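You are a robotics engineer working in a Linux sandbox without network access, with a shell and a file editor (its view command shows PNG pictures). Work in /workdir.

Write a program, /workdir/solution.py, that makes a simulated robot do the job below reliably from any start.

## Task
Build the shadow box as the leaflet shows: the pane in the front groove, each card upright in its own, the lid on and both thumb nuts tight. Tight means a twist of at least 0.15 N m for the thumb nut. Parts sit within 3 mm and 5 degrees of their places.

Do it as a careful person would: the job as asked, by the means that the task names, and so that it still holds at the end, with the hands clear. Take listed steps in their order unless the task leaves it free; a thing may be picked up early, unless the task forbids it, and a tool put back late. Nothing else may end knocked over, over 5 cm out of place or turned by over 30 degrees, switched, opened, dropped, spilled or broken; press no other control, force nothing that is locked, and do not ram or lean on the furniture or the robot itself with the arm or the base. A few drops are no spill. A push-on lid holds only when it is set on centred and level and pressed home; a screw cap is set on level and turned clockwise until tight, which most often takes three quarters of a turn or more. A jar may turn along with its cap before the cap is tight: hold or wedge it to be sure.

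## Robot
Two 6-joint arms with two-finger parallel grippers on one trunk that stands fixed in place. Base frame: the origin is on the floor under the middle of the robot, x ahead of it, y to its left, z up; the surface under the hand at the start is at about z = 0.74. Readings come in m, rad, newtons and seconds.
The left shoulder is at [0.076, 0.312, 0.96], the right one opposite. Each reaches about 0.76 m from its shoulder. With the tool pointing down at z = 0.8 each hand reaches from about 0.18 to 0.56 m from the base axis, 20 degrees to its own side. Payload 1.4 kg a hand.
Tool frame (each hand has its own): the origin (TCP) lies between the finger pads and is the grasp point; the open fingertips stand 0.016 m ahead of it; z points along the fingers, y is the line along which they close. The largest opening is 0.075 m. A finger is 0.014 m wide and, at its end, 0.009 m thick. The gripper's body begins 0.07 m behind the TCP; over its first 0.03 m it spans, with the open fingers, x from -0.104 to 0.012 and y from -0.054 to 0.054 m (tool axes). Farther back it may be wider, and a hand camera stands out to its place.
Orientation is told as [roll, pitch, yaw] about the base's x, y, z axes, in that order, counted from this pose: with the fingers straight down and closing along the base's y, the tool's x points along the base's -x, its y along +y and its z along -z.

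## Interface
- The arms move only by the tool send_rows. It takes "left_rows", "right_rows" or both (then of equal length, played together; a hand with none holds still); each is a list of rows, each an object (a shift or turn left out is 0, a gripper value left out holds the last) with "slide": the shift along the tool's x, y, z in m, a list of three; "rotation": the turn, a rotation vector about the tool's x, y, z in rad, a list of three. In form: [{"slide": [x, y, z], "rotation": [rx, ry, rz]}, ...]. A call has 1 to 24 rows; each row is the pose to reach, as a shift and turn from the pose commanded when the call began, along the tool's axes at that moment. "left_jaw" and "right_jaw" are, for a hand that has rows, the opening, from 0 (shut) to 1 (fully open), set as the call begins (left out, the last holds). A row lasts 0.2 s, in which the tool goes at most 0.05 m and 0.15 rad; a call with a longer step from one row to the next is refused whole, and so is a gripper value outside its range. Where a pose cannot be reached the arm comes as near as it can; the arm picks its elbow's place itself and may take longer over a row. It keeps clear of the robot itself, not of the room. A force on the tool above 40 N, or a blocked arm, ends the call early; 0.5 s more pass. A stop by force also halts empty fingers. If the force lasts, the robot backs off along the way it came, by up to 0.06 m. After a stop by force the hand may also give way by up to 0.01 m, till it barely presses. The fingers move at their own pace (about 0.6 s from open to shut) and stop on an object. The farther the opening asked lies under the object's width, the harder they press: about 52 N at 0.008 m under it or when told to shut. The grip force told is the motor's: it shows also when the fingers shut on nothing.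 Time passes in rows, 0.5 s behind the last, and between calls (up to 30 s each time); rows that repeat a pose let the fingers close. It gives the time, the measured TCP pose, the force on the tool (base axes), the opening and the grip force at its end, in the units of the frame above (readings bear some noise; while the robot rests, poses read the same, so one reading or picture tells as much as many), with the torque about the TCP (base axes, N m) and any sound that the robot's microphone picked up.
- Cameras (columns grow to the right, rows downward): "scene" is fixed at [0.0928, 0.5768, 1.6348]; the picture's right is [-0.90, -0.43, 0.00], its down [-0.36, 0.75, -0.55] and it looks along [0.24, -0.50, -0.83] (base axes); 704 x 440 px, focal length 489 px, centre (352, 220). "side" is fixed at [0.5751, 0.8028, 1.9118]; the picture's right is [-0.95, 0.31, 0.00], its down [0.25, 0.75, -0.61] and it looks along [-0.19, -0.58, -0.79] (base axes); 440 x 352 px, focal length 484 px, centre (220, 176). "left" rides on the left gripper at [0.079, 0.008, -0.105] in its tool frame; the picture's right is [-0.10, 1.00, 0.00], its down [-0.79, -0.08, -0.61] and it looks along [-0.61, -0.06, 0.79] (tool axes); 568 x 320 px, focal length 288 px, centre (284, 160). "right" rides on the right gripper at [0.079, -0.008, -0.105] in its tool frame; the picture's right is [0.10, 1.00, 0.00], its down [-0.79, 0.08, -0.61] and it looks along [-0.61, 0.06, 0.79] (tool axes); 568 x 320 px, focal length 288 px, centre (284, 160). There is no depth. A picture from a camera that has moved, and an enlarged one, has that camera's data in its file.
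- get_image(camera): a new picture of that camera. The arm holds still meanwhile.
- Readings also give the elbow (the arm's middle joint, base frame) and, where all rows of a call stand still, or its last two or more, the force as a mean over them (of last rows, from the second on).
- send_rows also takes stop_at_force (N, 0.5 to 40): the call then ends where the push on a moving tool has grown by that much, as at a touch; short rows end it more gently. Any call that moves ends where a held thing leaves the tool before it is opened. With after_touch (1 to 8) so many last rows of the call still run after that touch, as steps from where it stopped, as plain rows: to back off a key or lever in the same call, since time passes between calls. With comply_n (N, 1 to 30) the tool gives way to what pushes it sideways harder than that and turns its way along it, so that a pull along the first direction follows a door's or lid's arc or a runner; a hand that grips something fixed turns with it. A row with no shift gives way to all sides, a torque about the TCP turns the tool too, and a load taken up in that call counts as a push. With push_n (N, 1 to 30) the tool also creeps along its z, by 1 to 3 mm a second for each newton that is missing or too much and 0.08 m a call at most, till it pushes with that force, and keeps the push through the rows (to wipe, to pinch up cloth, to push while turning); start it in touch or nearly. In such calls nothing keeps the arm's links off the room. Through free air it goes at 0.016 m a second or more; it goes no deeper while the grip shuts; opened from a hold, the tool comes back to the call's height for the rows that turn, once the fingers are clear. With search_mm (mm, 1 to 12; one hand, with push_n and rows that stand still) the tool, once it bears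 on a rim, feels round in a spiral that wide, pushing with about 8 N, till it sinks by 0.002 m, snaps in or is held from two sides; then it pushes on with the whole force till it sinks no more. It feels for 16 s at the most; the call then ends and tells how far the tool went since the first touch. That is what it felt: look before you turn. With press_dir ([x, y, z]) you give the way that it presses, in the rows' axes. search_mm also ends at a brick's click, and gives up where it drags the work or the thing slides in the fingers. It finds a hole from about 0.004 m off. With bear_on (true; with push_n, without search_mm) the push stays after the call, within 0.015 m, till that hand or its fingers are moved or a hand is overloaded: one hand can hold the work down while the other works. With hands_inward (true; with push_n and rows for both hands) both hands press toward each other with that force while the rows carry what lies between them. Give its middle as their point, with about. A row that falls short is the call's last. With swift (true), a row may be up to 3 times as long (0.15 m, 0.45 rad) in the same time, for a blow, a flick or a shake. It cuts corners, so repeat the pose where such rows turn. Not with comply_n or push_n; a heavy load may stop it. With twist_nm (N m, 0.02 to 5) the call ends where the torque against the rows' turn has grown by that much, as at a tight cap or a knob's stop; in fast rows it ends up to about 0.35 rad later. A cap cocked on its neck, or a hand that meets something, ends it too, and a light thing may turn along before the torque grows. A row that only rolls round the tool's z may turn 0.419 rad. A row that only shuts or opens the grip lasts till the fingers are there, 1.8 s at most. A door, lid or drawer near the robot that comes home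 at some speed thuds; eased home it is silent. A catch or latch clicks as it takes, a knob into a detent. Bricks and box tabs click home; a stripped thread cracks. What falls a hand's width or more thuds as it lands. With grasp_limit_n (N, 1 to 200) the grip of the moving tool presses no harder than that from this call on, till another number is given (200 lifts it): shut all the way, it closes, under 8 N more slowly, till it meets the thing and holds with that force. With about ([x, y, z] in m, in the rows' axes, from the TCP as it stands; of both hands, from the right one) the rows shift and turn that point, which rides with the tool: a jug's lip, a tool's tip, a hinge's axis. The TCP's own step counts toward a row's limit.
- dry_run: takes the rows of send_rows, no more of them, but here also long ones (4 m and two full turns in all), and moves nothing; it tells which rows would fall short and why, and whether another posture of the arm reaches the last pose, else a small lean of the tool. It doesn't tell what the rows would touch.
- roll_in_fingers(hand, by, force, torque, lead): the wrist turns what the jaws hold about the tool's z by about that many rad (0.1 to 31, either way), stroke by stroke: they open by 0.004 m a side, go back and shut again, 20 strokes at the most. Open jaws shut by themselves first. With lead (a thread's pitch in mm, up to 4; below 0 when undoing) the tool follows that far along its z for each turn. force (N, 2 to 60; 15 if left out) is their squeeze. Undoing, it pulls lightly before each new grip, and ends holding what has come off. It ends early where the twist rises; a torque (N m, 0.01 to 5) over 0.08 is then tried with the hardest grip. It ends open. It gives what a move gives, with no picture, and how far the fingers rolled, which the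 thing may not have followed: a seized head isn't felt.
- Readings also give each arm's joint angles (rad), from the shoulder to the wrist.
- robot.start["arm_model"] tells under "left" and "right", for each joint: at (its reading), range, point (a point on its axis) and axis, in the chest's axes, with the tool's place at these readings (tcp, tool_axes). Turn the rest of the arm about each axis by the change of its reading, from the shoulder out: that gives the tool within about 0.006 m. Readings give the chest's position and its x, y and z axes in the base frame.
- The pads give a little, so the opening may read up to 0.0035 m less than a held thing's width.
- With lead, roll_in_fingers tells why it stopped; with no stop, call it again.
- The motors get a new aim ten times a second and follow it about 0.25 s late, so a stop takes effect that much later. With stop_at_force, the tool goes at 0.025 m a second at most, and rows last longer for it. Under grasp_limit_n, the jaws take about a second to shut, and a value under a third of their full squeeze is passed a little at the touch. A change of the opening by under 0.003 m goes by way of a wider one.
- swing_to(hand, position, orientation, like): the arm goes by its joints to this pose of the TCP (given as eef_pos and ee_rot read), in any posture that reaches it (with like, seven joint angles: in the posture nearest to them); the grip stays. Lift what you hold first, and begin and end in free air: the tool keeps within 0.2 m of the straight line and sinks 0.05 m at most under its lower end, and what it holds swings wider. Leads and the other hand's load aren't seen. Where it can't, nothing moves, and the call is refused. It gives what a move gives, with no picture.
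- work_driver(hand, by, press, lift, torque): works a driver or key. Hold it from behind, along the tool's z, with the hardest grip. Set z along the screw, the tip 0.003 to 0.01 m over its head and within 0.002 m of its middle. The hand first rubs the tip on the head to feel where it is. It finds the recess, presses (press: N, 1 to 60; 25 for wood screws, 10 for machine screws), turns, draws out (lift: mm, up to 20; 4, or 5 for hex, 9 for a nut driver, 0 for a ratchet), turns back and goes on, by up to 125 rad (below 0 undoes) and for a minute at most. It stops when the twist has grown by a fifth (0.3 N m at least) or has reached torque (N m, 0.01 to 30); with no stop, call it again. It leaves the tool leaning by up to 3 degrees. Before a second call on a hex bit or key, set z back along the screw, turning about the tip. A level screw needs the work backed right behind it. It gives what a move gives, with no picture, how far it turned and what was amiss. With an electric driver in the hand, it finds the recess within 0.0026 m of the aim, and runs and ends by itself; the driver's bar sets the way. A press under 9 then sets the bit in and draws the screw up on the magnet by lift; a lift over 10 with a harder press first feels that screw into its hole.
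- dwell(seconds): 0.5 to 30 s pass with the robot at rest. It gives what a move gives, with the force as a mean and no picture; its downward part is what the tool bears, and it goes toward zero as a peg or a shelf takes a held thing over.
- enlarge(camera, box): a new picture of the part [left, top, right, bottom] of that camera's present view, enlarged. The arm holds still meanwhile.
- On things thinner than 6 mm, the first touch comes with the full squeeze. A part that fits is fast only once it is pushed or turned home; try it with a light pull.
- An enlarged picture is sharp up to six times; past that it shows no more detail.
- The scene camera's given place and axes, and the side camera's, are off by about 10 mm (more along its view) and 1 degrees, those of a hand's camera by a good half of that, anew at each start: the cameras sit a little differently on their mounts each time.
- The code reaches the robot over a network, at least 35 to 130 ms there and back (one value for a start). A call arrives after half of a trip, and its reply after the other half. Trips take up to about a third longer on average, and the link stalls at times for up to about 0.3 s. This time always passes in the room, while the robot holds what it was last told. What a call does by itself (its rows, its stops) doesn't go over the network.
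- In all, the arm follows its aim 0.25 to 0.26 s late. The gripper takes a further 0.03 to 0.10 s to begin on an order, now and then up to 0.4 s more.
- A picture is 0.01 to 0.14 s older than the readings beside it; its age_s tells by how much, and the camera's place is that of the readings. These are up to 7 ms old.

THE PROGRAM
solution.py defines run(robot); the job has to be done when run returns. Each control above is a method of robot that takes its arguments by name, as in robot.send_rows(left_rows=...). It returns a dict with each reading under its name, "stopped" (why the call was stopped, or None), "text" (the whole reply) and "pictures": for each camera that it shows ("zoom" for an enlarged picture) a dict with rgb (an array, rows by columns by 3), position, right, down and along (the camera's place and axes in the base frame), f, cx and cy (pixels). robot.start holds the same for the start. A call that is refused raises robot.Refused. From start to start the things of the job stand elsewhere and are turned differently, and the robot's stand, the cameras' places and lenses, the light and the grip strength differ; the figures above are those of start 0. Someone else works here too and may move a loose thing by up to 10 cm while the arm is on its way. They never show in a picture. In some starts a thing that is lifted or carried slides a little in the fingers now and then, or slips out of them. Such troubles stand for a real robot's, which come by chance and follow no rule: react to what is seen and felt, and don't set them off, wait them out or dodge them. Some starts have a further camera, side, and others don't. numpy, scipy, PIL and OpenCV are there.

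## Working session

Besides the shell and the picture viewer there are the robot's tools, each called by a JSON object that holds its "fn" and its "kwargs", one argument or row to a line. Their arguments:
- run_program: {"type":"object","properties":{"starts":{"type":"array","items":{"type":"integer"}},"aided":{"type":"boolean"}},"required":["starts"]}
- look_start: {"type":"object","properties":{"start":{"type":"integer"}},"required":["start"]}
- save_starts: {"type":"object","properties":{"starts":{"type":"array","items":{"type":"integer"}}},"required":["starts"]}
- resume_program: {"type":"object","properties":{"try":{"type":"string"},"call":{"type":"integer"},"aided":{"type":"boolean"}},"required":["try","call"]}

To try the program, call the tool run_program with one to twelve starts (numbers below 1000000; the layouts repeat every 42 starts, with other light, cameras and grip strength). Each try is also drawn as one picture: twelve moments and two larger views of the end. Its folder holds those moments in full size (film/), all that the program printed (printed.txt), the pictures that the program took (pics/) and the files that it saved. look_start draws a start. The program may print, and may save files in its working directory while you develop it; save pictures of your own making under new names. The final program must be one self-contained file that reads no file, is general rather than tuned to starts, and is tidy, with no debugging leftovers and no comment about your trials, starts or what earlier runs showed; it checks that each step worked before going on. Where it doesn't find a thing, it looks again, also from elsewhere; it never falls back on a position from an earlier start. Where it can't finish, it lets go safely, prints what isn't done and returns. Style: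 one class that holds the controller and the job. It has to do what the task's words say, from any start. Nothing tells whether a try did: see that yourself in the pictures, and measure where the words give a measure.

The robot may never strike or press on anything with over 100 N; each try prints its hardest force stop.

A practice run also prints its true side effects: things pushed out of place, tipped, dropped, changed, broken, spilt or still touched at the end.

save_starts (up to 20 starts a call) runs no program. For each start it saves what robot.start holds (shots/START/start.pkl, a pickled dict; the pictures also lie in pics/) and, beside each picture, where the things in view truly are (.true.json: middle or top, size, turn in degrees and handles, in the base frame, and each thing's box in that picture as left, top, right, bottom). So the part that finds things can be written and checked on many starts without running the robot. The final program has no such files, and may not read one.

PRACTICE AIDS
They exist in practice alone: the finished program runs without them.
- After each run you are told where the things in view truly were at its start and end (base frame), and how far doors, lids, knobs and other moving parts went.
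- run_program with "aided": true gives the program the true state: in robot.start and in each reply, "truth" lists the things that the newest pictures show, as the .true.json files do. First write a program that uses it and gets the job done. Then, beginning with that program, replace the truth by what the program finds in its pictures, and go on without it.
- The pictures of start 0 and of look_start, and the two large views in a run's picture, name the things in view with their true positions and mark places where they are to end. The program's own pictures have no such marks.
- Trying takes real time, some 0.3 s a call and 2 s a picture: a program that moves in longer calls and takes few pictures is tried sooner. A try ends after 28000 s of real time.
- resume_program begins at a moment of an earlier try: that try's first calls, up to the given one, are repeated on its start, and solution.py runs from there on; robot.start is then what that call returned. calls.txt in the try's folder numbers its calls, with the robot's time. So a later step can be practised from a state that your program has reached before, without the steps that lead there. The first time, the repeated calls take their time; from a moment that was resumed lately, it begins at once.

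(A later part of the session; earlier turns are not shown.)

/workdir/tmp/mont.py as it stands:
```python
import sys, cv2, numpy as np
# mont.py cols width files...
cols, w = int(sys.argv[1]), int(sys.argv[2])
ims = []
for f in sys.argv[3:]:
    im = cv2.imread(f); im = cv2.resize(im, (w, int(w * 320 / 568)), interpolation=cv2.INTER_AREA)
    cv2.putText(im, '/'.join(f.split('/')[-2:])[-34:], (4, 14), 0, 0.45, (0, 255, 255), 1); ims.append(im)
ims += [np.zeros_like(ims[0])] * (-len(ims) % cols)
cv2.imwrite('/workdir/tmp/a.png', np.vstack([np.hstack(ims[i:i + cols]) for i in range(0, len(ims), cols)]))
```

{"fn": "run_program", "kwargs": {
  "starts": [126,128,130,132,136,138,139,140,141,143,144,145],
  "aided": true
}}

```text
start 126: the program ran to its end; ended at 738 s after 420 calls; force stops 0; side effects: none; picture: runs/025_start126/film.png
truly, at the start (base frame, m): box frame middle [0.474, 0.015, 0.808], turned 128.0 degrees; front pane middle [0.363, -0.226, 0.796], turned -91.0 degrees; snow card middle [0.453, 0.22, 0.796], turned -87.0 degrees; fir card middle [0.411, -0.227, 0.796], turned -91.0 degrees; village card middle [0.405, 0.217, 0.796], turned -87.0 degrees; hill card middle [0.459, -0.228, 0.796], turned -91.0 degrees; mountain card middle [0.501, 0.223, 0.796], turned -87.0 degrees; sky card middle [0.507, -0.229, 0.796], turned -91.0 degrees; backing card middle [0.549, 0.225, 0.796], turned -87.0 degrees; frame lid middle [0.288, 0.184, 0.753], turned -95.0 degrees; thumb nut middle [0.337, -0.088, 0.747], turned 95.0 degrees; thumb nut middle [0.305, -0.281, 0.747], turned -4.0 degrees; card holder middle [0.477, 0.221, 0.754], turned -87.0 degrees; card holder middle [0.435, -0.228, 0.754], turned -91.0 degrees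; shadow box leaflet middle [0.703, 0.027, 0.873], turned -85.0 degrees
truly, at the end (base frame, m): box frame middle [0.427, 0.026, 0.808], turned 90.0 degrees; front pane middle [0.469, 0.027, 0.808], turned -90.0 degrees; snow card middle [0.457, 0.026, 0.808], turned -90.0 degrees; fir card middle [0.446, 0.027, 0.808], turned -90.0 degrees; village card middle [0.433, 0.027, 0.808], turned -90.0 degrees; hill card middle [0.422, 0.025, 0.808], turned -90.0 degrees; mountain card middle [0.41, 0.026, 0.808], turned -90.0 degrees; sky card middle [0.398, 0.027, 0.808], turned -90.0 degrees; backing card middle [0.386, 0.027, 0.808], turned -90.0 degrees; frame lid middle [0.427, 0.027, 0.872], turned -90.0 degrees; thumb nut middle [0.339, -0.092, 0.747], turned 94.0 degrees; thumb nut middle [0.305, -0.281, 0.747], turned -4.0 degrees; card holder middle [0.432, -0.228, 0.754], turned -92.0 degrees
Stopped: the first nut does not go into its place. Not done: first nut, second nut.

start 128: the program ran to its end; ended at 1177 s after 603 calls; force stops 0; side effects: none; picture: runs/025_start128/film.png
truly, at the start (base frame, m): box frame middle [0.364, -0.155, 0.808], turned 22.0 degrees; front pane middle [0.457, -0.336, 0.796], turned -81.0 degrees; snow card middle [0.504, 0.058, 0.796], turned -79.0 degrees; fir card middle [0.505, -0.328, 0.796], turned -81.0 degrees; village card middle [0.457, 0.049, 0.796], turned -79.0 degrees; hill card middle [0.552, -0.321, 0.796], turned -81.0 degrees; mountain card middle [0.552, 0.067, 0.796], turned -79.0 degrees; sky card middle [0.6, -0.314, 0.796], turned -81.0 degrees; backing card middle [0.599, 0.075, 0.796], turned -79.0 degrees; frame lid middle [0.34, 0.058, 0.753], turned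 -100.0 degrees; thumb nut middle [0.336, -0.347, 0.747], turned 162.0 degrees; thumb nut middle [0.358, -0.438, 0.747], turned 98.0 degrees; ribbon reel middle [0.385, 0.405, 0.749], turned -80.0 degrees; red mailer right inner wall middle [0.393, 0.535, 0.741], turned to -0.0 degrees (shut 90.0, open 0.0); red mailer right wall top middle [0.393, 0.565, 0.741], turned to -0.0 degrees (shut 90.0, open 0.0); red mailer right front ear middle [0.315, 0.604, 0.741], turned to -0.0 degrees (shut 90.0, open 0.0)
truly, at the end (base frame, m): box frame middle [0.389, -0.168, 0.808], turned 91.0 degrees; front pane middle [0.431, -0.166, 0.808], turned 91.0 degrees; snow card middle [0.419, -0.168, 0.808], turned -89.0 degrees; fir card middle [0.407, -0.167, 0.808], turned 91.0 degrees; village card middle [0.395, -0.168, 0.808], turned -89.0 degrees; hill card middle [0.383, -0.168, 0.808], turned 91.0 degrees; mountain card middle [0.371, -0.168, 0.808], turned -89.0 degrees; sky card middle [0.359, -0.168, 0.808], turned 91.0 degrees; backing card middle [0.346, -0.169, 0.808], turned -89.0 degrees; frame lid middle [0.388, -0.168, 0.872], turned -89.0 degrees; thumb nut middle [0.387, -0.088, 0.874], turned 99.0 degrees; thumb nut middle [0.39, -0.248, 0.874], turned 143.0 degrees; ribbon reel middle [0.385, 0.405, 0.749], turned -80.0 degrees; card holder middle [0.529, 0.063, 0.754], turned -78.0 degrees; red mailer right inner wall middle [0.393, 0.535, 0.741], turned to -0.0 degrees (shut 90.0, open 0.0)
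truly, parts that move: red mailer right inner wall turns from 90 (shut) to 0 (open) degrees: -0 at the start, -0 to -0 on the way, -0 at the end; red mailer right wall top turns from 90 (shut) to 0 (open) degrees: -0 at the start, -0 to -0 on the way, -0 at the end; red mailer right front ear turns from 90 (shut) to 0 (open) degrees: -0 at the start, -0 to -0 on the way, -0 at the end

start 130: the program ran to its end; ended at 744 s after 483 calls; force stops 0; side effects: none; picture: runs/025_start130/film.png
truly, at the start (base frame, m): box frame middle [0.442, -0.026, 0.808], turned 91.0 degrees; front pane middle [0.47, -0.285, 0.796], turned -78.0 degrees; snow card middle [0.548, 0.203, 0.796], turned -97.0 degrees; fir card middle [0.517, -0.275, 0.796], turned -78.0 degrees; village card middle [0.5, 0.209, 0.796], turned -97.0 degrees; hill card middle [0.564, -0.265, 0.796], turned -78.0 degrees; mountain card middle [0.595, 0.197, 0.796], turned -97.0 degrees; sky card middle [0.611, -0.256, 0.796], turned -78.0 degrees; backing card middle [0.643, 0.191, 0.796], turned -97.0 degrees; frame lid middle [0.359, 0.229, 0.753], turned -97.0 degrees; thumb nut middle [0.283, -0.085, 0.747], turned 65.0 degrees; thumb nut middle [0.291, -0.163, 0.747], turned 71.0 degrees; ribbon reel middle [0.385, 0.555, 0.749], turned -80.0 degrees; red mailer right inner wall middle [0.393, 0.685, 0.741], turned to -0.0 degrees (shut 90.0, open 0.0); red mailer right wall top middle [0.393, 0.715, 0.741], turned to -0.0 degrees (shut 90.0, open 0.0); red mailer right front ear middle [0.315, 0.754, 0.741], turned to -0.0 degrees (shut 90.0, open 0.0)
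truly, at the end (base frame, m): box frame middle [0.442, -0.026, 0.808], turned 91.0 degrees; front pane middle [0.47, -0.361, 0.794], turned -65.0 degrees; snow card middle [0.471, -0.026, 0.808], turned -89.0 degrees; fir card middle [0.46, -0.026, 0.808], turned 91.0 degrees; village card middle [0.448, -0.026, 0.808], turned -89.0 degrees; hill card middle [0.436, -0.027, 0.808], turned 91.0 degrees; mountain card middle [0.423, -0.027, 0.808], turned -89.0 degrees; sky card middle [0.411, -0.026, 0.808], turned 91.0 degrees; backing card middle [0.4, -0.028, 0.808], turned -89.0 degrees; frame lid middle [0.359, 0.229, 0.753], turned -97.0 degrees; thumb nut middle [0.283, -0.085, 0.747], turned 65.0 degrees; thumb nut middle [0.291, -0.163, 0.747], turned 71.0 degrees; card holder middle [0.531, 0.21, 0.754], turned -74.0 degrees; card holder middle [0.506, -0.267, 0.754], turned -65.0 degrees; ribbon reel middle [0.385, 0.555, 0.749], turned -80.0 degrees
truly, parts that move: red mailer right inner wall turns from 90 (shut) to 0 (open) degrees: -0 at the start, -0 to -0 on the way, -0 at the end; red mailer right wall top turns from 90 (shut) to 0 (open) degrees: -0 at the start, -0 to -0 on the way, -0 at the end; red mailer right front ear turns from 90 (shut) to 0 (open) degrees: -0 at the start, -0 to -0 on the way, -0 at the end
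Stopped: the pane does not go into its place. Not done: pane, lid, first nut, second nut.

start 132: the program ran to its end; ended at 851 s after 394 calls; force stops 0; side effects: none; picture: runs/025_start132/film.png
truly, at the start (base frame, m): box frame middle [0.373, -0.029, 0.808], turned -172.0 degrees; front pane middle [0.402, -0.25, 0.796], turned -82.0 degrees; snow card middle [0.521, 0.164, 0.796], turned -55.0 degrees; fir card middle [0.449, -0.243, 0.796], turned -82.0 degrees; village card middle [0.482, 0.136, 0.796], turned -55.0 degrees; hill card middle [0.497, -0.237, 0.796], turned -82.0 degrees; mountain card middle [0.561, 0.191, 0.796], turned -55.0 degrees; sky card middle [0.544, -0.23, 0.796], turned -82.0 degrees; backing card middle [0.6, 0.219, 0.796], turned -55.0 degrees; frame lid middle [0.318, 0.153, 0.753], turned -93.0 degrees; thumb nut middle [0.284, -0.171, 0.747], turned 110.0 degrees; thumb nut middle [0.338, -0.199, 0.747], turned 77.0 degrees; ribbon reel middle [0.335, 0.505, 0.749], turned -80.0 degrees; red mailer right inner wall middle [0.343, 0.635, 0.741], turned to -0.0 degrees (shut 90.0, open 0.0); red mailer right wall top middle [0.343, 0.665, 0.741], turned to -0.0 degrees (shut 90.0, open 0.0); red mailer right front ear middle [0.265, 0.704, 0.741], turned to -0.0 degrees (shut 90.0, open 0.0)
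truly, at the end (base frame, m): box frame middle [0.369, -0.046, 0.808], turned 150.0 degrees; front pane middle [0.333, -0.251, 0.751], turned -83.0 degrees; snow card middle [0.385, -0.021, 0.808], turned -30.0 degrees; fir card middle [0.379, -0.031, 0.808], turned 150.0 degrees; village card middle [0.373, -0.042, 0.808], turned -30.0 degrees; hill card middle [0.367, -0.052, 0.808], turned 150.0 degrees; mountain card middle [0.36, -0.062, 0.808], turned -30.0 degrees; sky card middle [0.355, -0.073, 0.808], turned -30.0 degrees; backing card middle [0.348, -0.083, 0.808], turned -30.0 degrees; frame lid middle [0.318, 0.153, 0.753], turned -93.0 degrees; thumb nut middle [0.284, -0.171, 0.747], turned 110.0 degrees; thumb nut middle [0.336, -0.201, 0.747], turned 78.0 degrees; card holder middle [0.473, -0.239, 0.754], turned -82.0 degrees; card holder middle [0.541, 0.177, 0.754], turned -55.0 degrees; ribbon reel middle [0.335, 0.505, 0.749], turned -80.0 degrees
truly, parts that move: red mailer right inner wall turns from 90 (shut) to 0 (open) degrees: -0 at the start, -0 to -0 on the way, -0 at the end; red mailer right wall top turns from 90 (shut) to 0 (open) degrees: -0 at the start, -0 to -0 on the way, -0 at the end; red mailer right front ear turns from 90 (shut) to 0 (open) degrees: -0 at the start, -0 to -0 on the way, -0 at the end
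Stopped: the box was not found again. Not done: pane, lid, first nut, second nut.

start 136: the program ran to its end; ended at 1242 s after 600 calls; force stops 0; side effects: none; picture: runs/025_start136/film.png
truly, at the start (base frame, m): box frame middle [0.434, -0.131, 0.808], turned -179.0 degrees; front pane middle [0.429, -0.376, 0.796], turned -84.0 degrees; snow card middle [0.511, 0.093, 0.796], turned -73.0 degrees; fir card middle [0.477, -0.371, 0.796], turned -84.0 degrees; village card middle [0.465, 0.078, 0.796], turned -73.0 degrees; hill card middle [0.525, -0.366, 0.796], turned -84.0 degrees; mountain card middle [0.557, 0.107, 0.796], turned -73.0 degrees; sky card middle [0.572, -0.36, 0.796], turned -84.0 degrees; backing card middle [0.603, 0.121, 0.796], turned -73.0 degrees; frame lid middle [0.332, 0.157, 0.753], turned -90.0 degrees; thumb nut middle [0.459, -0.249, 0.747], turned 112.0 degrees; thumb nut middle [0.278, -0.353, 0.747], turned 101.0 degrees; ribbon reel middle [0.385, 0.455, 0.749], turned -80.0 degrees; red mailer right inner wall middle [0.393, 0.585, 0.741], turned to -0.0 degrees (shut 90.0, open 0.0); red mailer right wall top middle [0.393, 0.615, 0.741], turned to -0.0 degrees (shut 90.0, open 0.0); red mailer right front ear middle [0.315, 0.654, 0.741], turned to -0.0 degrees (shut 90.0, open 0.0)
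truly, at the end (base frame, m): box frame middle [0.408, -0.083, 0.808], turned -89.0 degrees; front pane middle [0.366, -0.085, 0.808], turned 91.0 degrees; snow card middle [0.378, -0.084, 0.808], turned -89.0 degrees; fir card middle [0.39, -0.083, 0.808], turned 91.0 degrees; village card middle [0.403, -0.084, 0.808], turned -89.0 degrees; hill card middle [0.414, -0.083, 0.808], turned 91.0 degrees; mountain card middle [0.427, -0.083, 0.808], turned -89.0 degrees; sky card middle [0.438, -0.082, 0.808], turned 91.0 degrees; backing card middle [0.451, -0.083, 0.808], turned -89.0 degrees; frame lid middle [0.409, -0.083, 0.872], turned -89.0 degrees; thumb nut middle [0.407, -0.003, 0.874], turned -175.0 degrees; thumb nut middle [0.41, -0.163, 0.874], turned -17.0 degrees; ribbon reel middle [0.385, 0.455, 0.749], turned -80.0 degrees; card holder middle [0.533, 0.1, 0.754], turned -72.0 degrees
truly, parts that move: red mailer right inner wall turns from 90 (shut) to 0 (open) degrees: -0 at the start, -0 to -0 on the way, -0 at the end; red mailer right wall top turns from 90 (shut) to 0 (open) degrees: -0 at the start, -0 to -0 on the way, -0 at the end; red mailer right front ear turns from 90 (shut) to 0 (open) degrees: -0 at the start, -0 to -0 on the way, -0 at the end

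start 138: the program ran to its end; ended at 1043 s after 557 calls; force stops 0; side effects: none; picture: runs/025_start138/film.png
truly, at the start (base frame, m): box frame middle [0.318, -0.064, 0.808], turned -8.0 degrees; front pane middle [0.317, -0.261, 0.796], turned -92.0 degrees; snow card middle [0.406, 0.118, 0.796], turned -115.0 degrees; fir card middle [0.365, -0.262, 0.796], turned -92.0 degrees; village card middle [0.362, 0.138, 0.796], turned -115.0 degrees; hill card middle [0.413, -0.264, 0.796], turned -92.0 degrees; mountain card middle [0.449, 0.098, 0.796], turned -115.0 degrees; sky card middle [0.461, -0.265, 0.796], turned -92.0 degrees; backing card middle [0.493, 0.078, 0.796], turned -115.0 degrees; frame lid middle [0.239, 0.22, 0.753], turned -91.0 degrees; thumb nut middle [0.255, -0.252, 0.747], turned 119.0 degrees; ribbon reel middle [0.285, 0.555, 0.749], turned -80.0 degrees; card holder middle [0.389, -0.263, 0.754], turned -92.0 degrees; red mailer right inner wall middle [0.293, 0.685, 0.741], turned to -0.0 degrees (shut 90.0, open 0.0); card holder middle [0.428, 0.108, 0.754], turned -115.0 degrees; red mailer right wall top middle [0.293, 0.715, 0.741], turned to -0.0 degrees (shut 90.0, open 0.0)
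truly, at the end (base frame, m): box frame middle [0.354, -0.066, 0.808], turned -31.0 degrees; front pane middle [0.333, -0.102, 0.808], turned -31.0 degrees; snow card middle [0.34, -0.092, 0.808], turned 149.0 degrees; fir card middle [0.345, -0.082, 0.808], turned -31.0 degrees; village card middle [0.351, -0.071, 0.808], turned -31.0 degrees; hill card middle [0.357, -0.061, 0.808], turned 149.0 degrees; mountain card middle [0.364, -0.052, 0.808], turned -31.0 degrees; sky card middle [0.369, -0.041, 0.808], turned -31.0 degrees; backing card middle [0.376, -0.031, 0.808], turned -31.0 degrees; frame lid middle [0.354, -0.065, 0.872], turned -31.0 degrees; thumb nut middle [0.184, -0.187, 0.747], turned 84.0 degrees; thumb nut middle [0.423, -0.107, 0.874], turned 127.0 degrees; card holder middle [0.389, -0.263, 0.754], turned -91.0 degrees; card holder middle [0.429, 0.108, 0.754], turned -114.0 degrees; ribbon reel middle [0.285, 0.555, 0.749], turned -80.0 degrees; shadow box leaflet middle [0.701, -0.132, 0.873], turned -96.0 degrees
truly, parts that move: red mailer right inner wall turns from 90 (shut) to 0 (open) degrees: -0 at the start, -0 to -0 on the way, -0 at the end; red mailer right wall top turns from 90 (shut) to 0 (open) degrees: -0 at the start, -0 to -0 on the way, -0 at the end
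Stopped: the second nut does not go into its place. Not done: second nut.

start 139: the program ran to its end; ended at 1165 s after 570 calls; force stops 0; side effects: none; picture: runs/025_start139/film.png
truly, at the start (base frame, m): box frame middle [0.381, -0.111, 0.808], turned -9.0 degrees; front pane middle [0.359, -0.337, 0.796], turned -101.0 degrees; snow card middle [0.418, 0.146, 0.796], turned -78.0 degrees; fir card middle [0.406, -0.346, 0.796], turned -101.0 degrees; village card middle [0.371, 0.136, 0.796], turned -78.0 degrees; hill card middle [0.453, -0.355, 0.796], turned -101.0 degrees; mountain card middle [0.465, 0.157, 0.796], turned -78.0 degrees; sky card middle [0.5, -0.364, 0.796], turned -101.0 degrees; backing card middle [0.512, 0.167, 0.796], turned -78.0 degrees; frame lid middle [0.232, 0.092, 0.753], turned -96.0 degrees; thumb nut middle [0.25, -0.146, 0.747], turned 98.0 degrees; thumb nut middle [0.225, -0.343, 0.747], turned -148.0 degrees; card holder middle [0.442, 0.152, 0.754], turned -78.0 degrees; card holder middle [0.43, -0.35, 0.754], turned -101.0 degrees
truly, at the end (base frame, m): box frame middle [0.348, -0.072, 0.808], turned -28.0 degrees; front pane middle [0.329, -0.109, 0.808], turned -28.0 degrees; snow card middle [0.335, -0.098, 0.808], turned 152.0 degrees; fir card middle [0.339, -0.088, 0.808], turned -28.0 degrees; village card middle [0.346, -0.077, 0.808], turned 152.0 degrees; hill card middle [0.351, -0.066, 0.808], turned -28.0 degrees; mountain card middle [0.357, -0.056, 0.808], turned -28.0 degrees; sky card middle [0.362, -0.045, 0.808], turned -28.0 degrees; backing card middle [0.368, -0.035, 0.808], turned -28.0 degrees; frame lid middle [0.348, -0.072, 0.872], turned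 -28.0 degrees; thumb nut middle [0.278, -0.034, 0.874], turned 103.0 degrees; thumb nut middle [0.419, -0.109, 0.874], turned -126.0 degrees; card holder middle [0.442, 0.152, 0.754], turned -78.0 degrees; ribbon reel middle [0.285, 0.455, 0.749], turned -80.0 degrees
truly, parts that move: red mailer right inner wall turns from 90 (shut) to 0 (open) degrees: -0 at the start, -0 to -0 on the way, -0 at the end

start 140: the program ran to its end; ended at 639 s after 331 calls; force stops 0; side effects: none; picture: runs/025_start140/film.png
truly, at the start (base frame, m): box frame middle [0.307, -0.121, 0.808], turned -174.0 degrees; front pane middle [0.326, -0.322, 0.796], turned -75.0 degrees; snow card middle [0.401, 0.145, 0.796], turned -64.0 degrees; fir card middle [0.372, -0.309, 0.796], turned -75.0 degrees; village card middle [0.358, 0.125, 0.796], turned -64.0 degrees; hill card middle [0.418, -0.297, 0.796], turned -75.0 degrees; mountain card middle [0.444, 0.166, 0.796], turned -64.0 degrees; sky card middle [0.465, -0.285, 0.796], turned -75.0 degrees; backing card middle [0.488, 0.187, 0.796], turned -64.0 degrees; frame lid middle [0.239, 0.156, 0.753], turned -88.0 degrees; thumb nut middle [0.188, -0.315, 0.747], turned -5.0 degrees; thumb nut middle [0.24, -0.353, 0.747], turned 78.0 degrees; ribbon reel middle [0.285, 0.455, 0.749], turned -80.0 degrees; red mailer right inner wall middle [0.293, 0.585, 0.741], turned to -0.0 degrees (shut 90.0, open 0.0); red mailer right wall top middle [0.293, 0.615, 0.741], turned to -0.0 degrees (shut 90.0, open 0.0); card holder middle [0.395, -0.303, 0.754], turned -75.0 degrees
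truly, at the end (base frame, m): box frame middle [0.341, -0.061, 0.808], turned 149.0 degrees; front pane middle [0.324, -0.324, 0.796], turned -74.0 degrees; snow card middle [0.357, -0.037, 0.808], turned -31.0 degrees; fir card middle [0.35, -0.046, 0.808], turned -31.0 degrees; village card middle [0.344, -0.056, 0.808], turned -32.0 degrees; hill card middle [0.338, -0.067, 0.808], turned -31.0 degrees; mountain card middle [0.332, -0.077, 0.808], turned -31.0 degrees; sky card middle [0.325, -0.087, 0.808], turned -31.0 degrees; backing card middle [0.319, -0.098, 0.808], turned -31.0 degrees; frame lid middle [0.239, 0.156, 0.753], turned -88.0 degrees; thumb nut middle [0.188, -0.315, 0.747], turned -5.0 degrees; thumb nut middle [0.24, -0.353, 0.747], turned 78.0 degrees; card holder middle [0.394, -0.3, 0.754], turned -74.0 degrees; shadow box leaflet middle [0.696, -0.176, 0.873], turned -95.0 degrees
truly, parts that move: red mailer right inner wall turns from 90 (shut) to 0 (open) degrees: -0 at the start, -0 to -0 on the way, -0 at the end; red mailer right wall top turns from 90 (shut) to 0 (open) degrees: -0 at the start, -0 to -0 on the way, -0 at the end
Stopped: the box was not found again. Not done: pane, lid, first nut, second nut.

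start 141: the program ran to its end; ended at 1227 s after 618 calls; force stops 0; side effects: none; picture: runs/025_start141/film.png
truly, at the start (base frame, m): box frame middle [0.441, -0.037, 0.808], turned -5.0 degrees; front pane middle [0.484, -0.225, 0.796], turned -118.0 degrees; snow card middle [0.49, 0.177, 0.796], turned -83.0 degrees; fir card middle [0.526, -0.247, 0.796], turned -118.0 degrees; village card middle [0.442, 0.171, 0.796], turned -83.0 degrees; hill card middle [0.569, -0.269, 0.796], turned -118.0 degrees; mountain card middle [0.537, 0.183, 0.796], turned -83.0 degrees; sky card middle [0.611, -0.292, 0.796], turned -118.0 degrees; backing card middle [0.585, 0.189, 0.796], turned -83.0 degrees; frame lid middle [0.338, 0.205, 0.753], turned -93.0 degrees; thumb nut middle [0.292, -0.17, 0.747], turned 74.0 degrees; thumb nut middle [0.37, -0.314, 0.747], turned -38.0 degrees; card holder middle [0.514, 0.18, 0.754], turned -83.0 degrees; card holder middle [0.548, -0.258, 0.754], turned -118.0 degrees; ribbon reel middle [0.385, 0.505, 0.749], turned -80.0 degrees
truly, at the end (base frame, m): box frame middle [0.427, -0.004, 0.808], turned -91.0 degrees; front pane middle [0.385, -0.004, 0.808], turned -91.0 degrees; snow card middle [0.397, -0.004, 0.808], turned -91.0 degrees; fir card middle [0.409, -0.003, 0.808], turned -91.0 degrees; village card middle [0.421, -0.005, 0.808], turned -91.0 degrees; hill card middle [0.434, -0.004, 0.808], turned -91.0 degrees; mountain card middle [0.446, -0.005, 0.808], turned -91.0 degrees; sky card middle [0.457, -0.005, 0.808], turned -91.0 degrees; backing card middle [0.469, -0.005, 0.808], turned -91.0 degrees; frame lid middle [0.428, -0.005, 0.872], turned -91.0 degrees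; thumb nut middle [0.428, 0.076, 0.874], turned -113.0 degrees; thumb nut middle [0.426, -0.084, 0.874], turned -114.0 degrees; card holder middle [0.547, -0.258, 0.754], turned -117.0 degrees
truly, parts that move: red mailer right inner wall turns from 90 (shut) to 0 (open) degrees: -0 at the start, -0 to -0 on the way, -0 at the end

start 143: the program ran to its end; ended at 1233 s after 601 calls; force stops 0; side effects: none; picture: runs/025_start143/film.png
truly, at the start (base frame, m): box frame middle [0.315, -0.08, 0.808], turned -15.0 degrees; front pane middle [0.397, -0.25, 0.796], turned -97.0 degrees; snow card middle [0.458, 0.183, 0.796], turned -112.0 degrees; fir card middle [0.444, -0.256, 0.796], turned -97.0 degrees; village card middle [0.413, 0.201, 0.796], turned -112.0 degrees; hill card middle [0.492, -0.262, 0.796], turned -97.0 degrees; mountain card middle [0.502, 0.165, 0.796], turned -112.0 degrees; sky card middle [0.54, -0.268, 0.796], turned -97.0 degrees; backing card middle [0.547, 0.147, 0.796], turned -112.0 degrees; frame lid middle [0.259, 0.195, 0.753], turned -66.0 degrees; thumb nut middle [0.26, -0.188, 0.747], turned -169.0 degrees; thumb nut middle [0.23, -0.326, 0.747], turned 127.0 degrees; card holder middle [0.48, 0.174, 0.754], turned -112.0 degrees; card holder middle [0.468, -0.259, 0.754], turned -97.0 degrees; ribbon reel middle [0.285, 0.505, 0.749], turned -80.0 degrees; shadow box leaflet middle [0.72, -0.056, 0.873], turned -91.0 degrees
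truly, at the end (base frame, m): box frame middle [0.279, -0.058, 0.808], turned 23.0 degrees; front pane middle [0.296, -0.096, 0.808], turned 23.0 degrees; snow card middle [0.292, -0.085, 0.808], turned 23.0 degrees; fir card middle [0.287, -0.074, 0.808], turned 23.0 degrees; village card middle [0.282, -0.063, 0.808], turned 23.0 degrees; hill card middle [0.278, -0.052, 0.808], turned -157.0 degrees; mountain card middle [0.273, -0.041, 0.808], turned 23.0 degrees; sky card middle [0.269, -0.03, 0.808], turned -158.0 degrees; backing card middle [0.264, -0.019, 0.808], turned -157.0 degrees; frame lid middle [0.28, -0.058, 0.872], turned -157.0 degrees; thumb nut middle [0.206, -0.088, 0.874], turned -114.0 degrees; thumb nut middle [0.353, -0.027, 0.874], turned -95.0 degrees; card holder middle [0.48, 0.174, 0.754], turned -112.0 degrees; ribbon reel middle [0.285, 0.505, 0.749], turned -80.0 degrees

start 144: the program ran to its end; ended at 1257 s after 602 calls; force stops 0; side effects: none; picture: runs/025_start144/film.png
truly, at the start (base frame, m): box frame middle [0.301, -0.09, 0.808], turned 14.0 degrees; front pane middle [0.353, -0.279, 0.796], turned -108.0 degrees; snow card middle [0.405, 0.102, 0.796], turned -93.0 degrees; fir card middle [0.399, -0.294, 0.796], turned -108.0 degrees; village card middle [0.357, 0.105, 0.796], turned -93.0 degrees; hill card middle [0.444, -0.309, 0.796], turned -108.0 degrees; mountain card middle [0.453, 0.099, 0.796], turned -93.0 degrees; sky card middle [0.49, -0.324, 0.796], turned -108.0 degrees; backing card middle [0.501, 0.097, 0.796], turned -93.0 degrees; frame lid middle [0.262, 0.153, 0.753], turned -88.0 degrees; thumb nut middle [0.238, -0.235, 0.747], turned 116.0 degrees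; thumb nut middle [0.226, -0.334, 0.747], turned 101.0 degrees; card holder middle [0.429, 0.101, 0.754], turned -93.0 degrees; card holder middle [0.421, -0.302, 0.754], turned -108.0 degrees; shadow box leaflet middle [0.699, 0.005, 0.873], turned -87.0 degrees
truly, at the end (base frame, m): box frame middle [0.307, -0.071, 0.808], turned -32.0 degrees; front pane middle [0.285, -0.107, 0.808], turned 148.0 degrees; snow card middle [0.29, -0.097, 0.808], turned 148.0 degrees; fir card middle [0.297, -0.086, 0.808], turned -32.0 degrees; village card middle [0.303, -0.076, 0.808], turned 148.0 degrees; hill card middle [0.311, -0.067, 0.808], turned -32.0 degrees; mountain card middle [0.316, -0.056, 0.808], turned 148.0 degrees; sky card middle [0.324, -0.046, 0.808], turned -32.0 degrees; backing card middle [0.329, -0.035, 0.808], turned -32.0 degrees; frame lid middle [0.306, -0.072, 0.872], turned -32.0 degrees; thumb nut middle [0.375, -0.114, 0.874], turned 131.0 degrees; thumb nut middle [0.239, -0.028, 0.874], turned 140.0 degrees; card holder middle [0.428, 0.101, 0.754], turned -93.0 degrees; card holder middle [0.421, -0.302, 0.754], turned -108.0 degrees; ribbon reel middle [0.285, 0.505, 0.749], turned -80.0 degrees
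truly, parts that move: red mailer right inner wall turns from 90 (shut) to 0 (open) degrees: -0 at the start, -0 to -0 on the way, -0 at the end

start 145: the program ran to its end; ended at 1166 s after 593 calls; force stops 0; side effects: none; picture: runs/025_start145/film.png
truly, at the start (base frame, m): box frame middle [0.326, -0.064, 0.808], turned 90.0 degrees; front pane middle [0.443, -0.244, 0.796], turned -99.0 degrees; snow card middle [0.503, 0.139, 0.796], turned -97.0 degrees; fir card middle [0.491, -0.251, 0.796], turned -99.0 degrees; village card middle [0.455, 0.145, 0.796], turned -97.0 degrees; hill card middle [0.538, -0.259, 0.796], turned -99.0 degrees; mountain card middle [0.55, 0.133, 0.796], turned -97.0 degrees; sky card middle [0.585, -0.267, 0.796], turned -99.0 degrees; backing card middle [0.598, 0.128, 0.796], turned -97.0 degrees; frame lid middle [0.32, 0.207, 0.753], turned -95.0 degrees; thumb nut middle [0.349, -0.209, 0.747], turned 47.0 degrees; thumb nut middle [0.329, -0.299, 0.747], turned 85.0 degrees; ribbon reel middle [0.335, 0.505, 0.749], turned -80.0 degrees; red mailer right inner wall middle [0.343, 0.635, 0.741], turned to -0.0 degrees (shut 90.0, open 0.0); red mailer right wall top middle [0.343, 0.665, 0.741], turned to -0.0 degrees (shut 90.0, open 0.0); card holder middle [0.514, -0.255, 0.754], turned -99.0 degrees
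truly, at the end (base frame, m): box frame middle [0.325, -0.065, 0.808], turned 89.0 degrees; front pane middle [0.367, -0.067, 0.808], turned -91.0 degrees; snow card middle [0.355, -0.066, 0.808], turned -91.0 degrees; fir card middle [0.343, -0.065, 0.808], turned -91.0 degrees; village card middle [0.331, -0.065, 0.808], turned -91.0 degrees; hill card middle [0.319, -0.064, 0.808], turned -91.0 degrees; mountain card middle [0.306, -0.066, 0.808], turned -91.0 degrees; sky card middle [0.295, -0.066, 0.808], turned -91.0 degrees; backing card middle [0.283, -0.065, 0.808], turned -91.0 degrees; frame lid middle [0.325, -0.064, 0.872], turned -91.0 degrees; thumb nut middle [0.324, -0.145, 0.874], turned 11.0 degrees; thumb nut middle [0.326, 0.015, 0.874], turned 44.0 degrees; ribbon reel middle [0.335, 0.505, 0.749], turned -80.0 degrees; card holder middle [0.509, 0.145, 0.754], turned -87.0 degrees
truly, parts that move: red mailer right inner wall turns from 90 (shut) to 0 (open) degrees: -0 at the start, -0 to -0 on the way, -0 at the end; red mailer right wall top turns from 90 (shut) to 0 (open) degrees: -0 at the start, -0 to -0 on the way, -0 at the end
```

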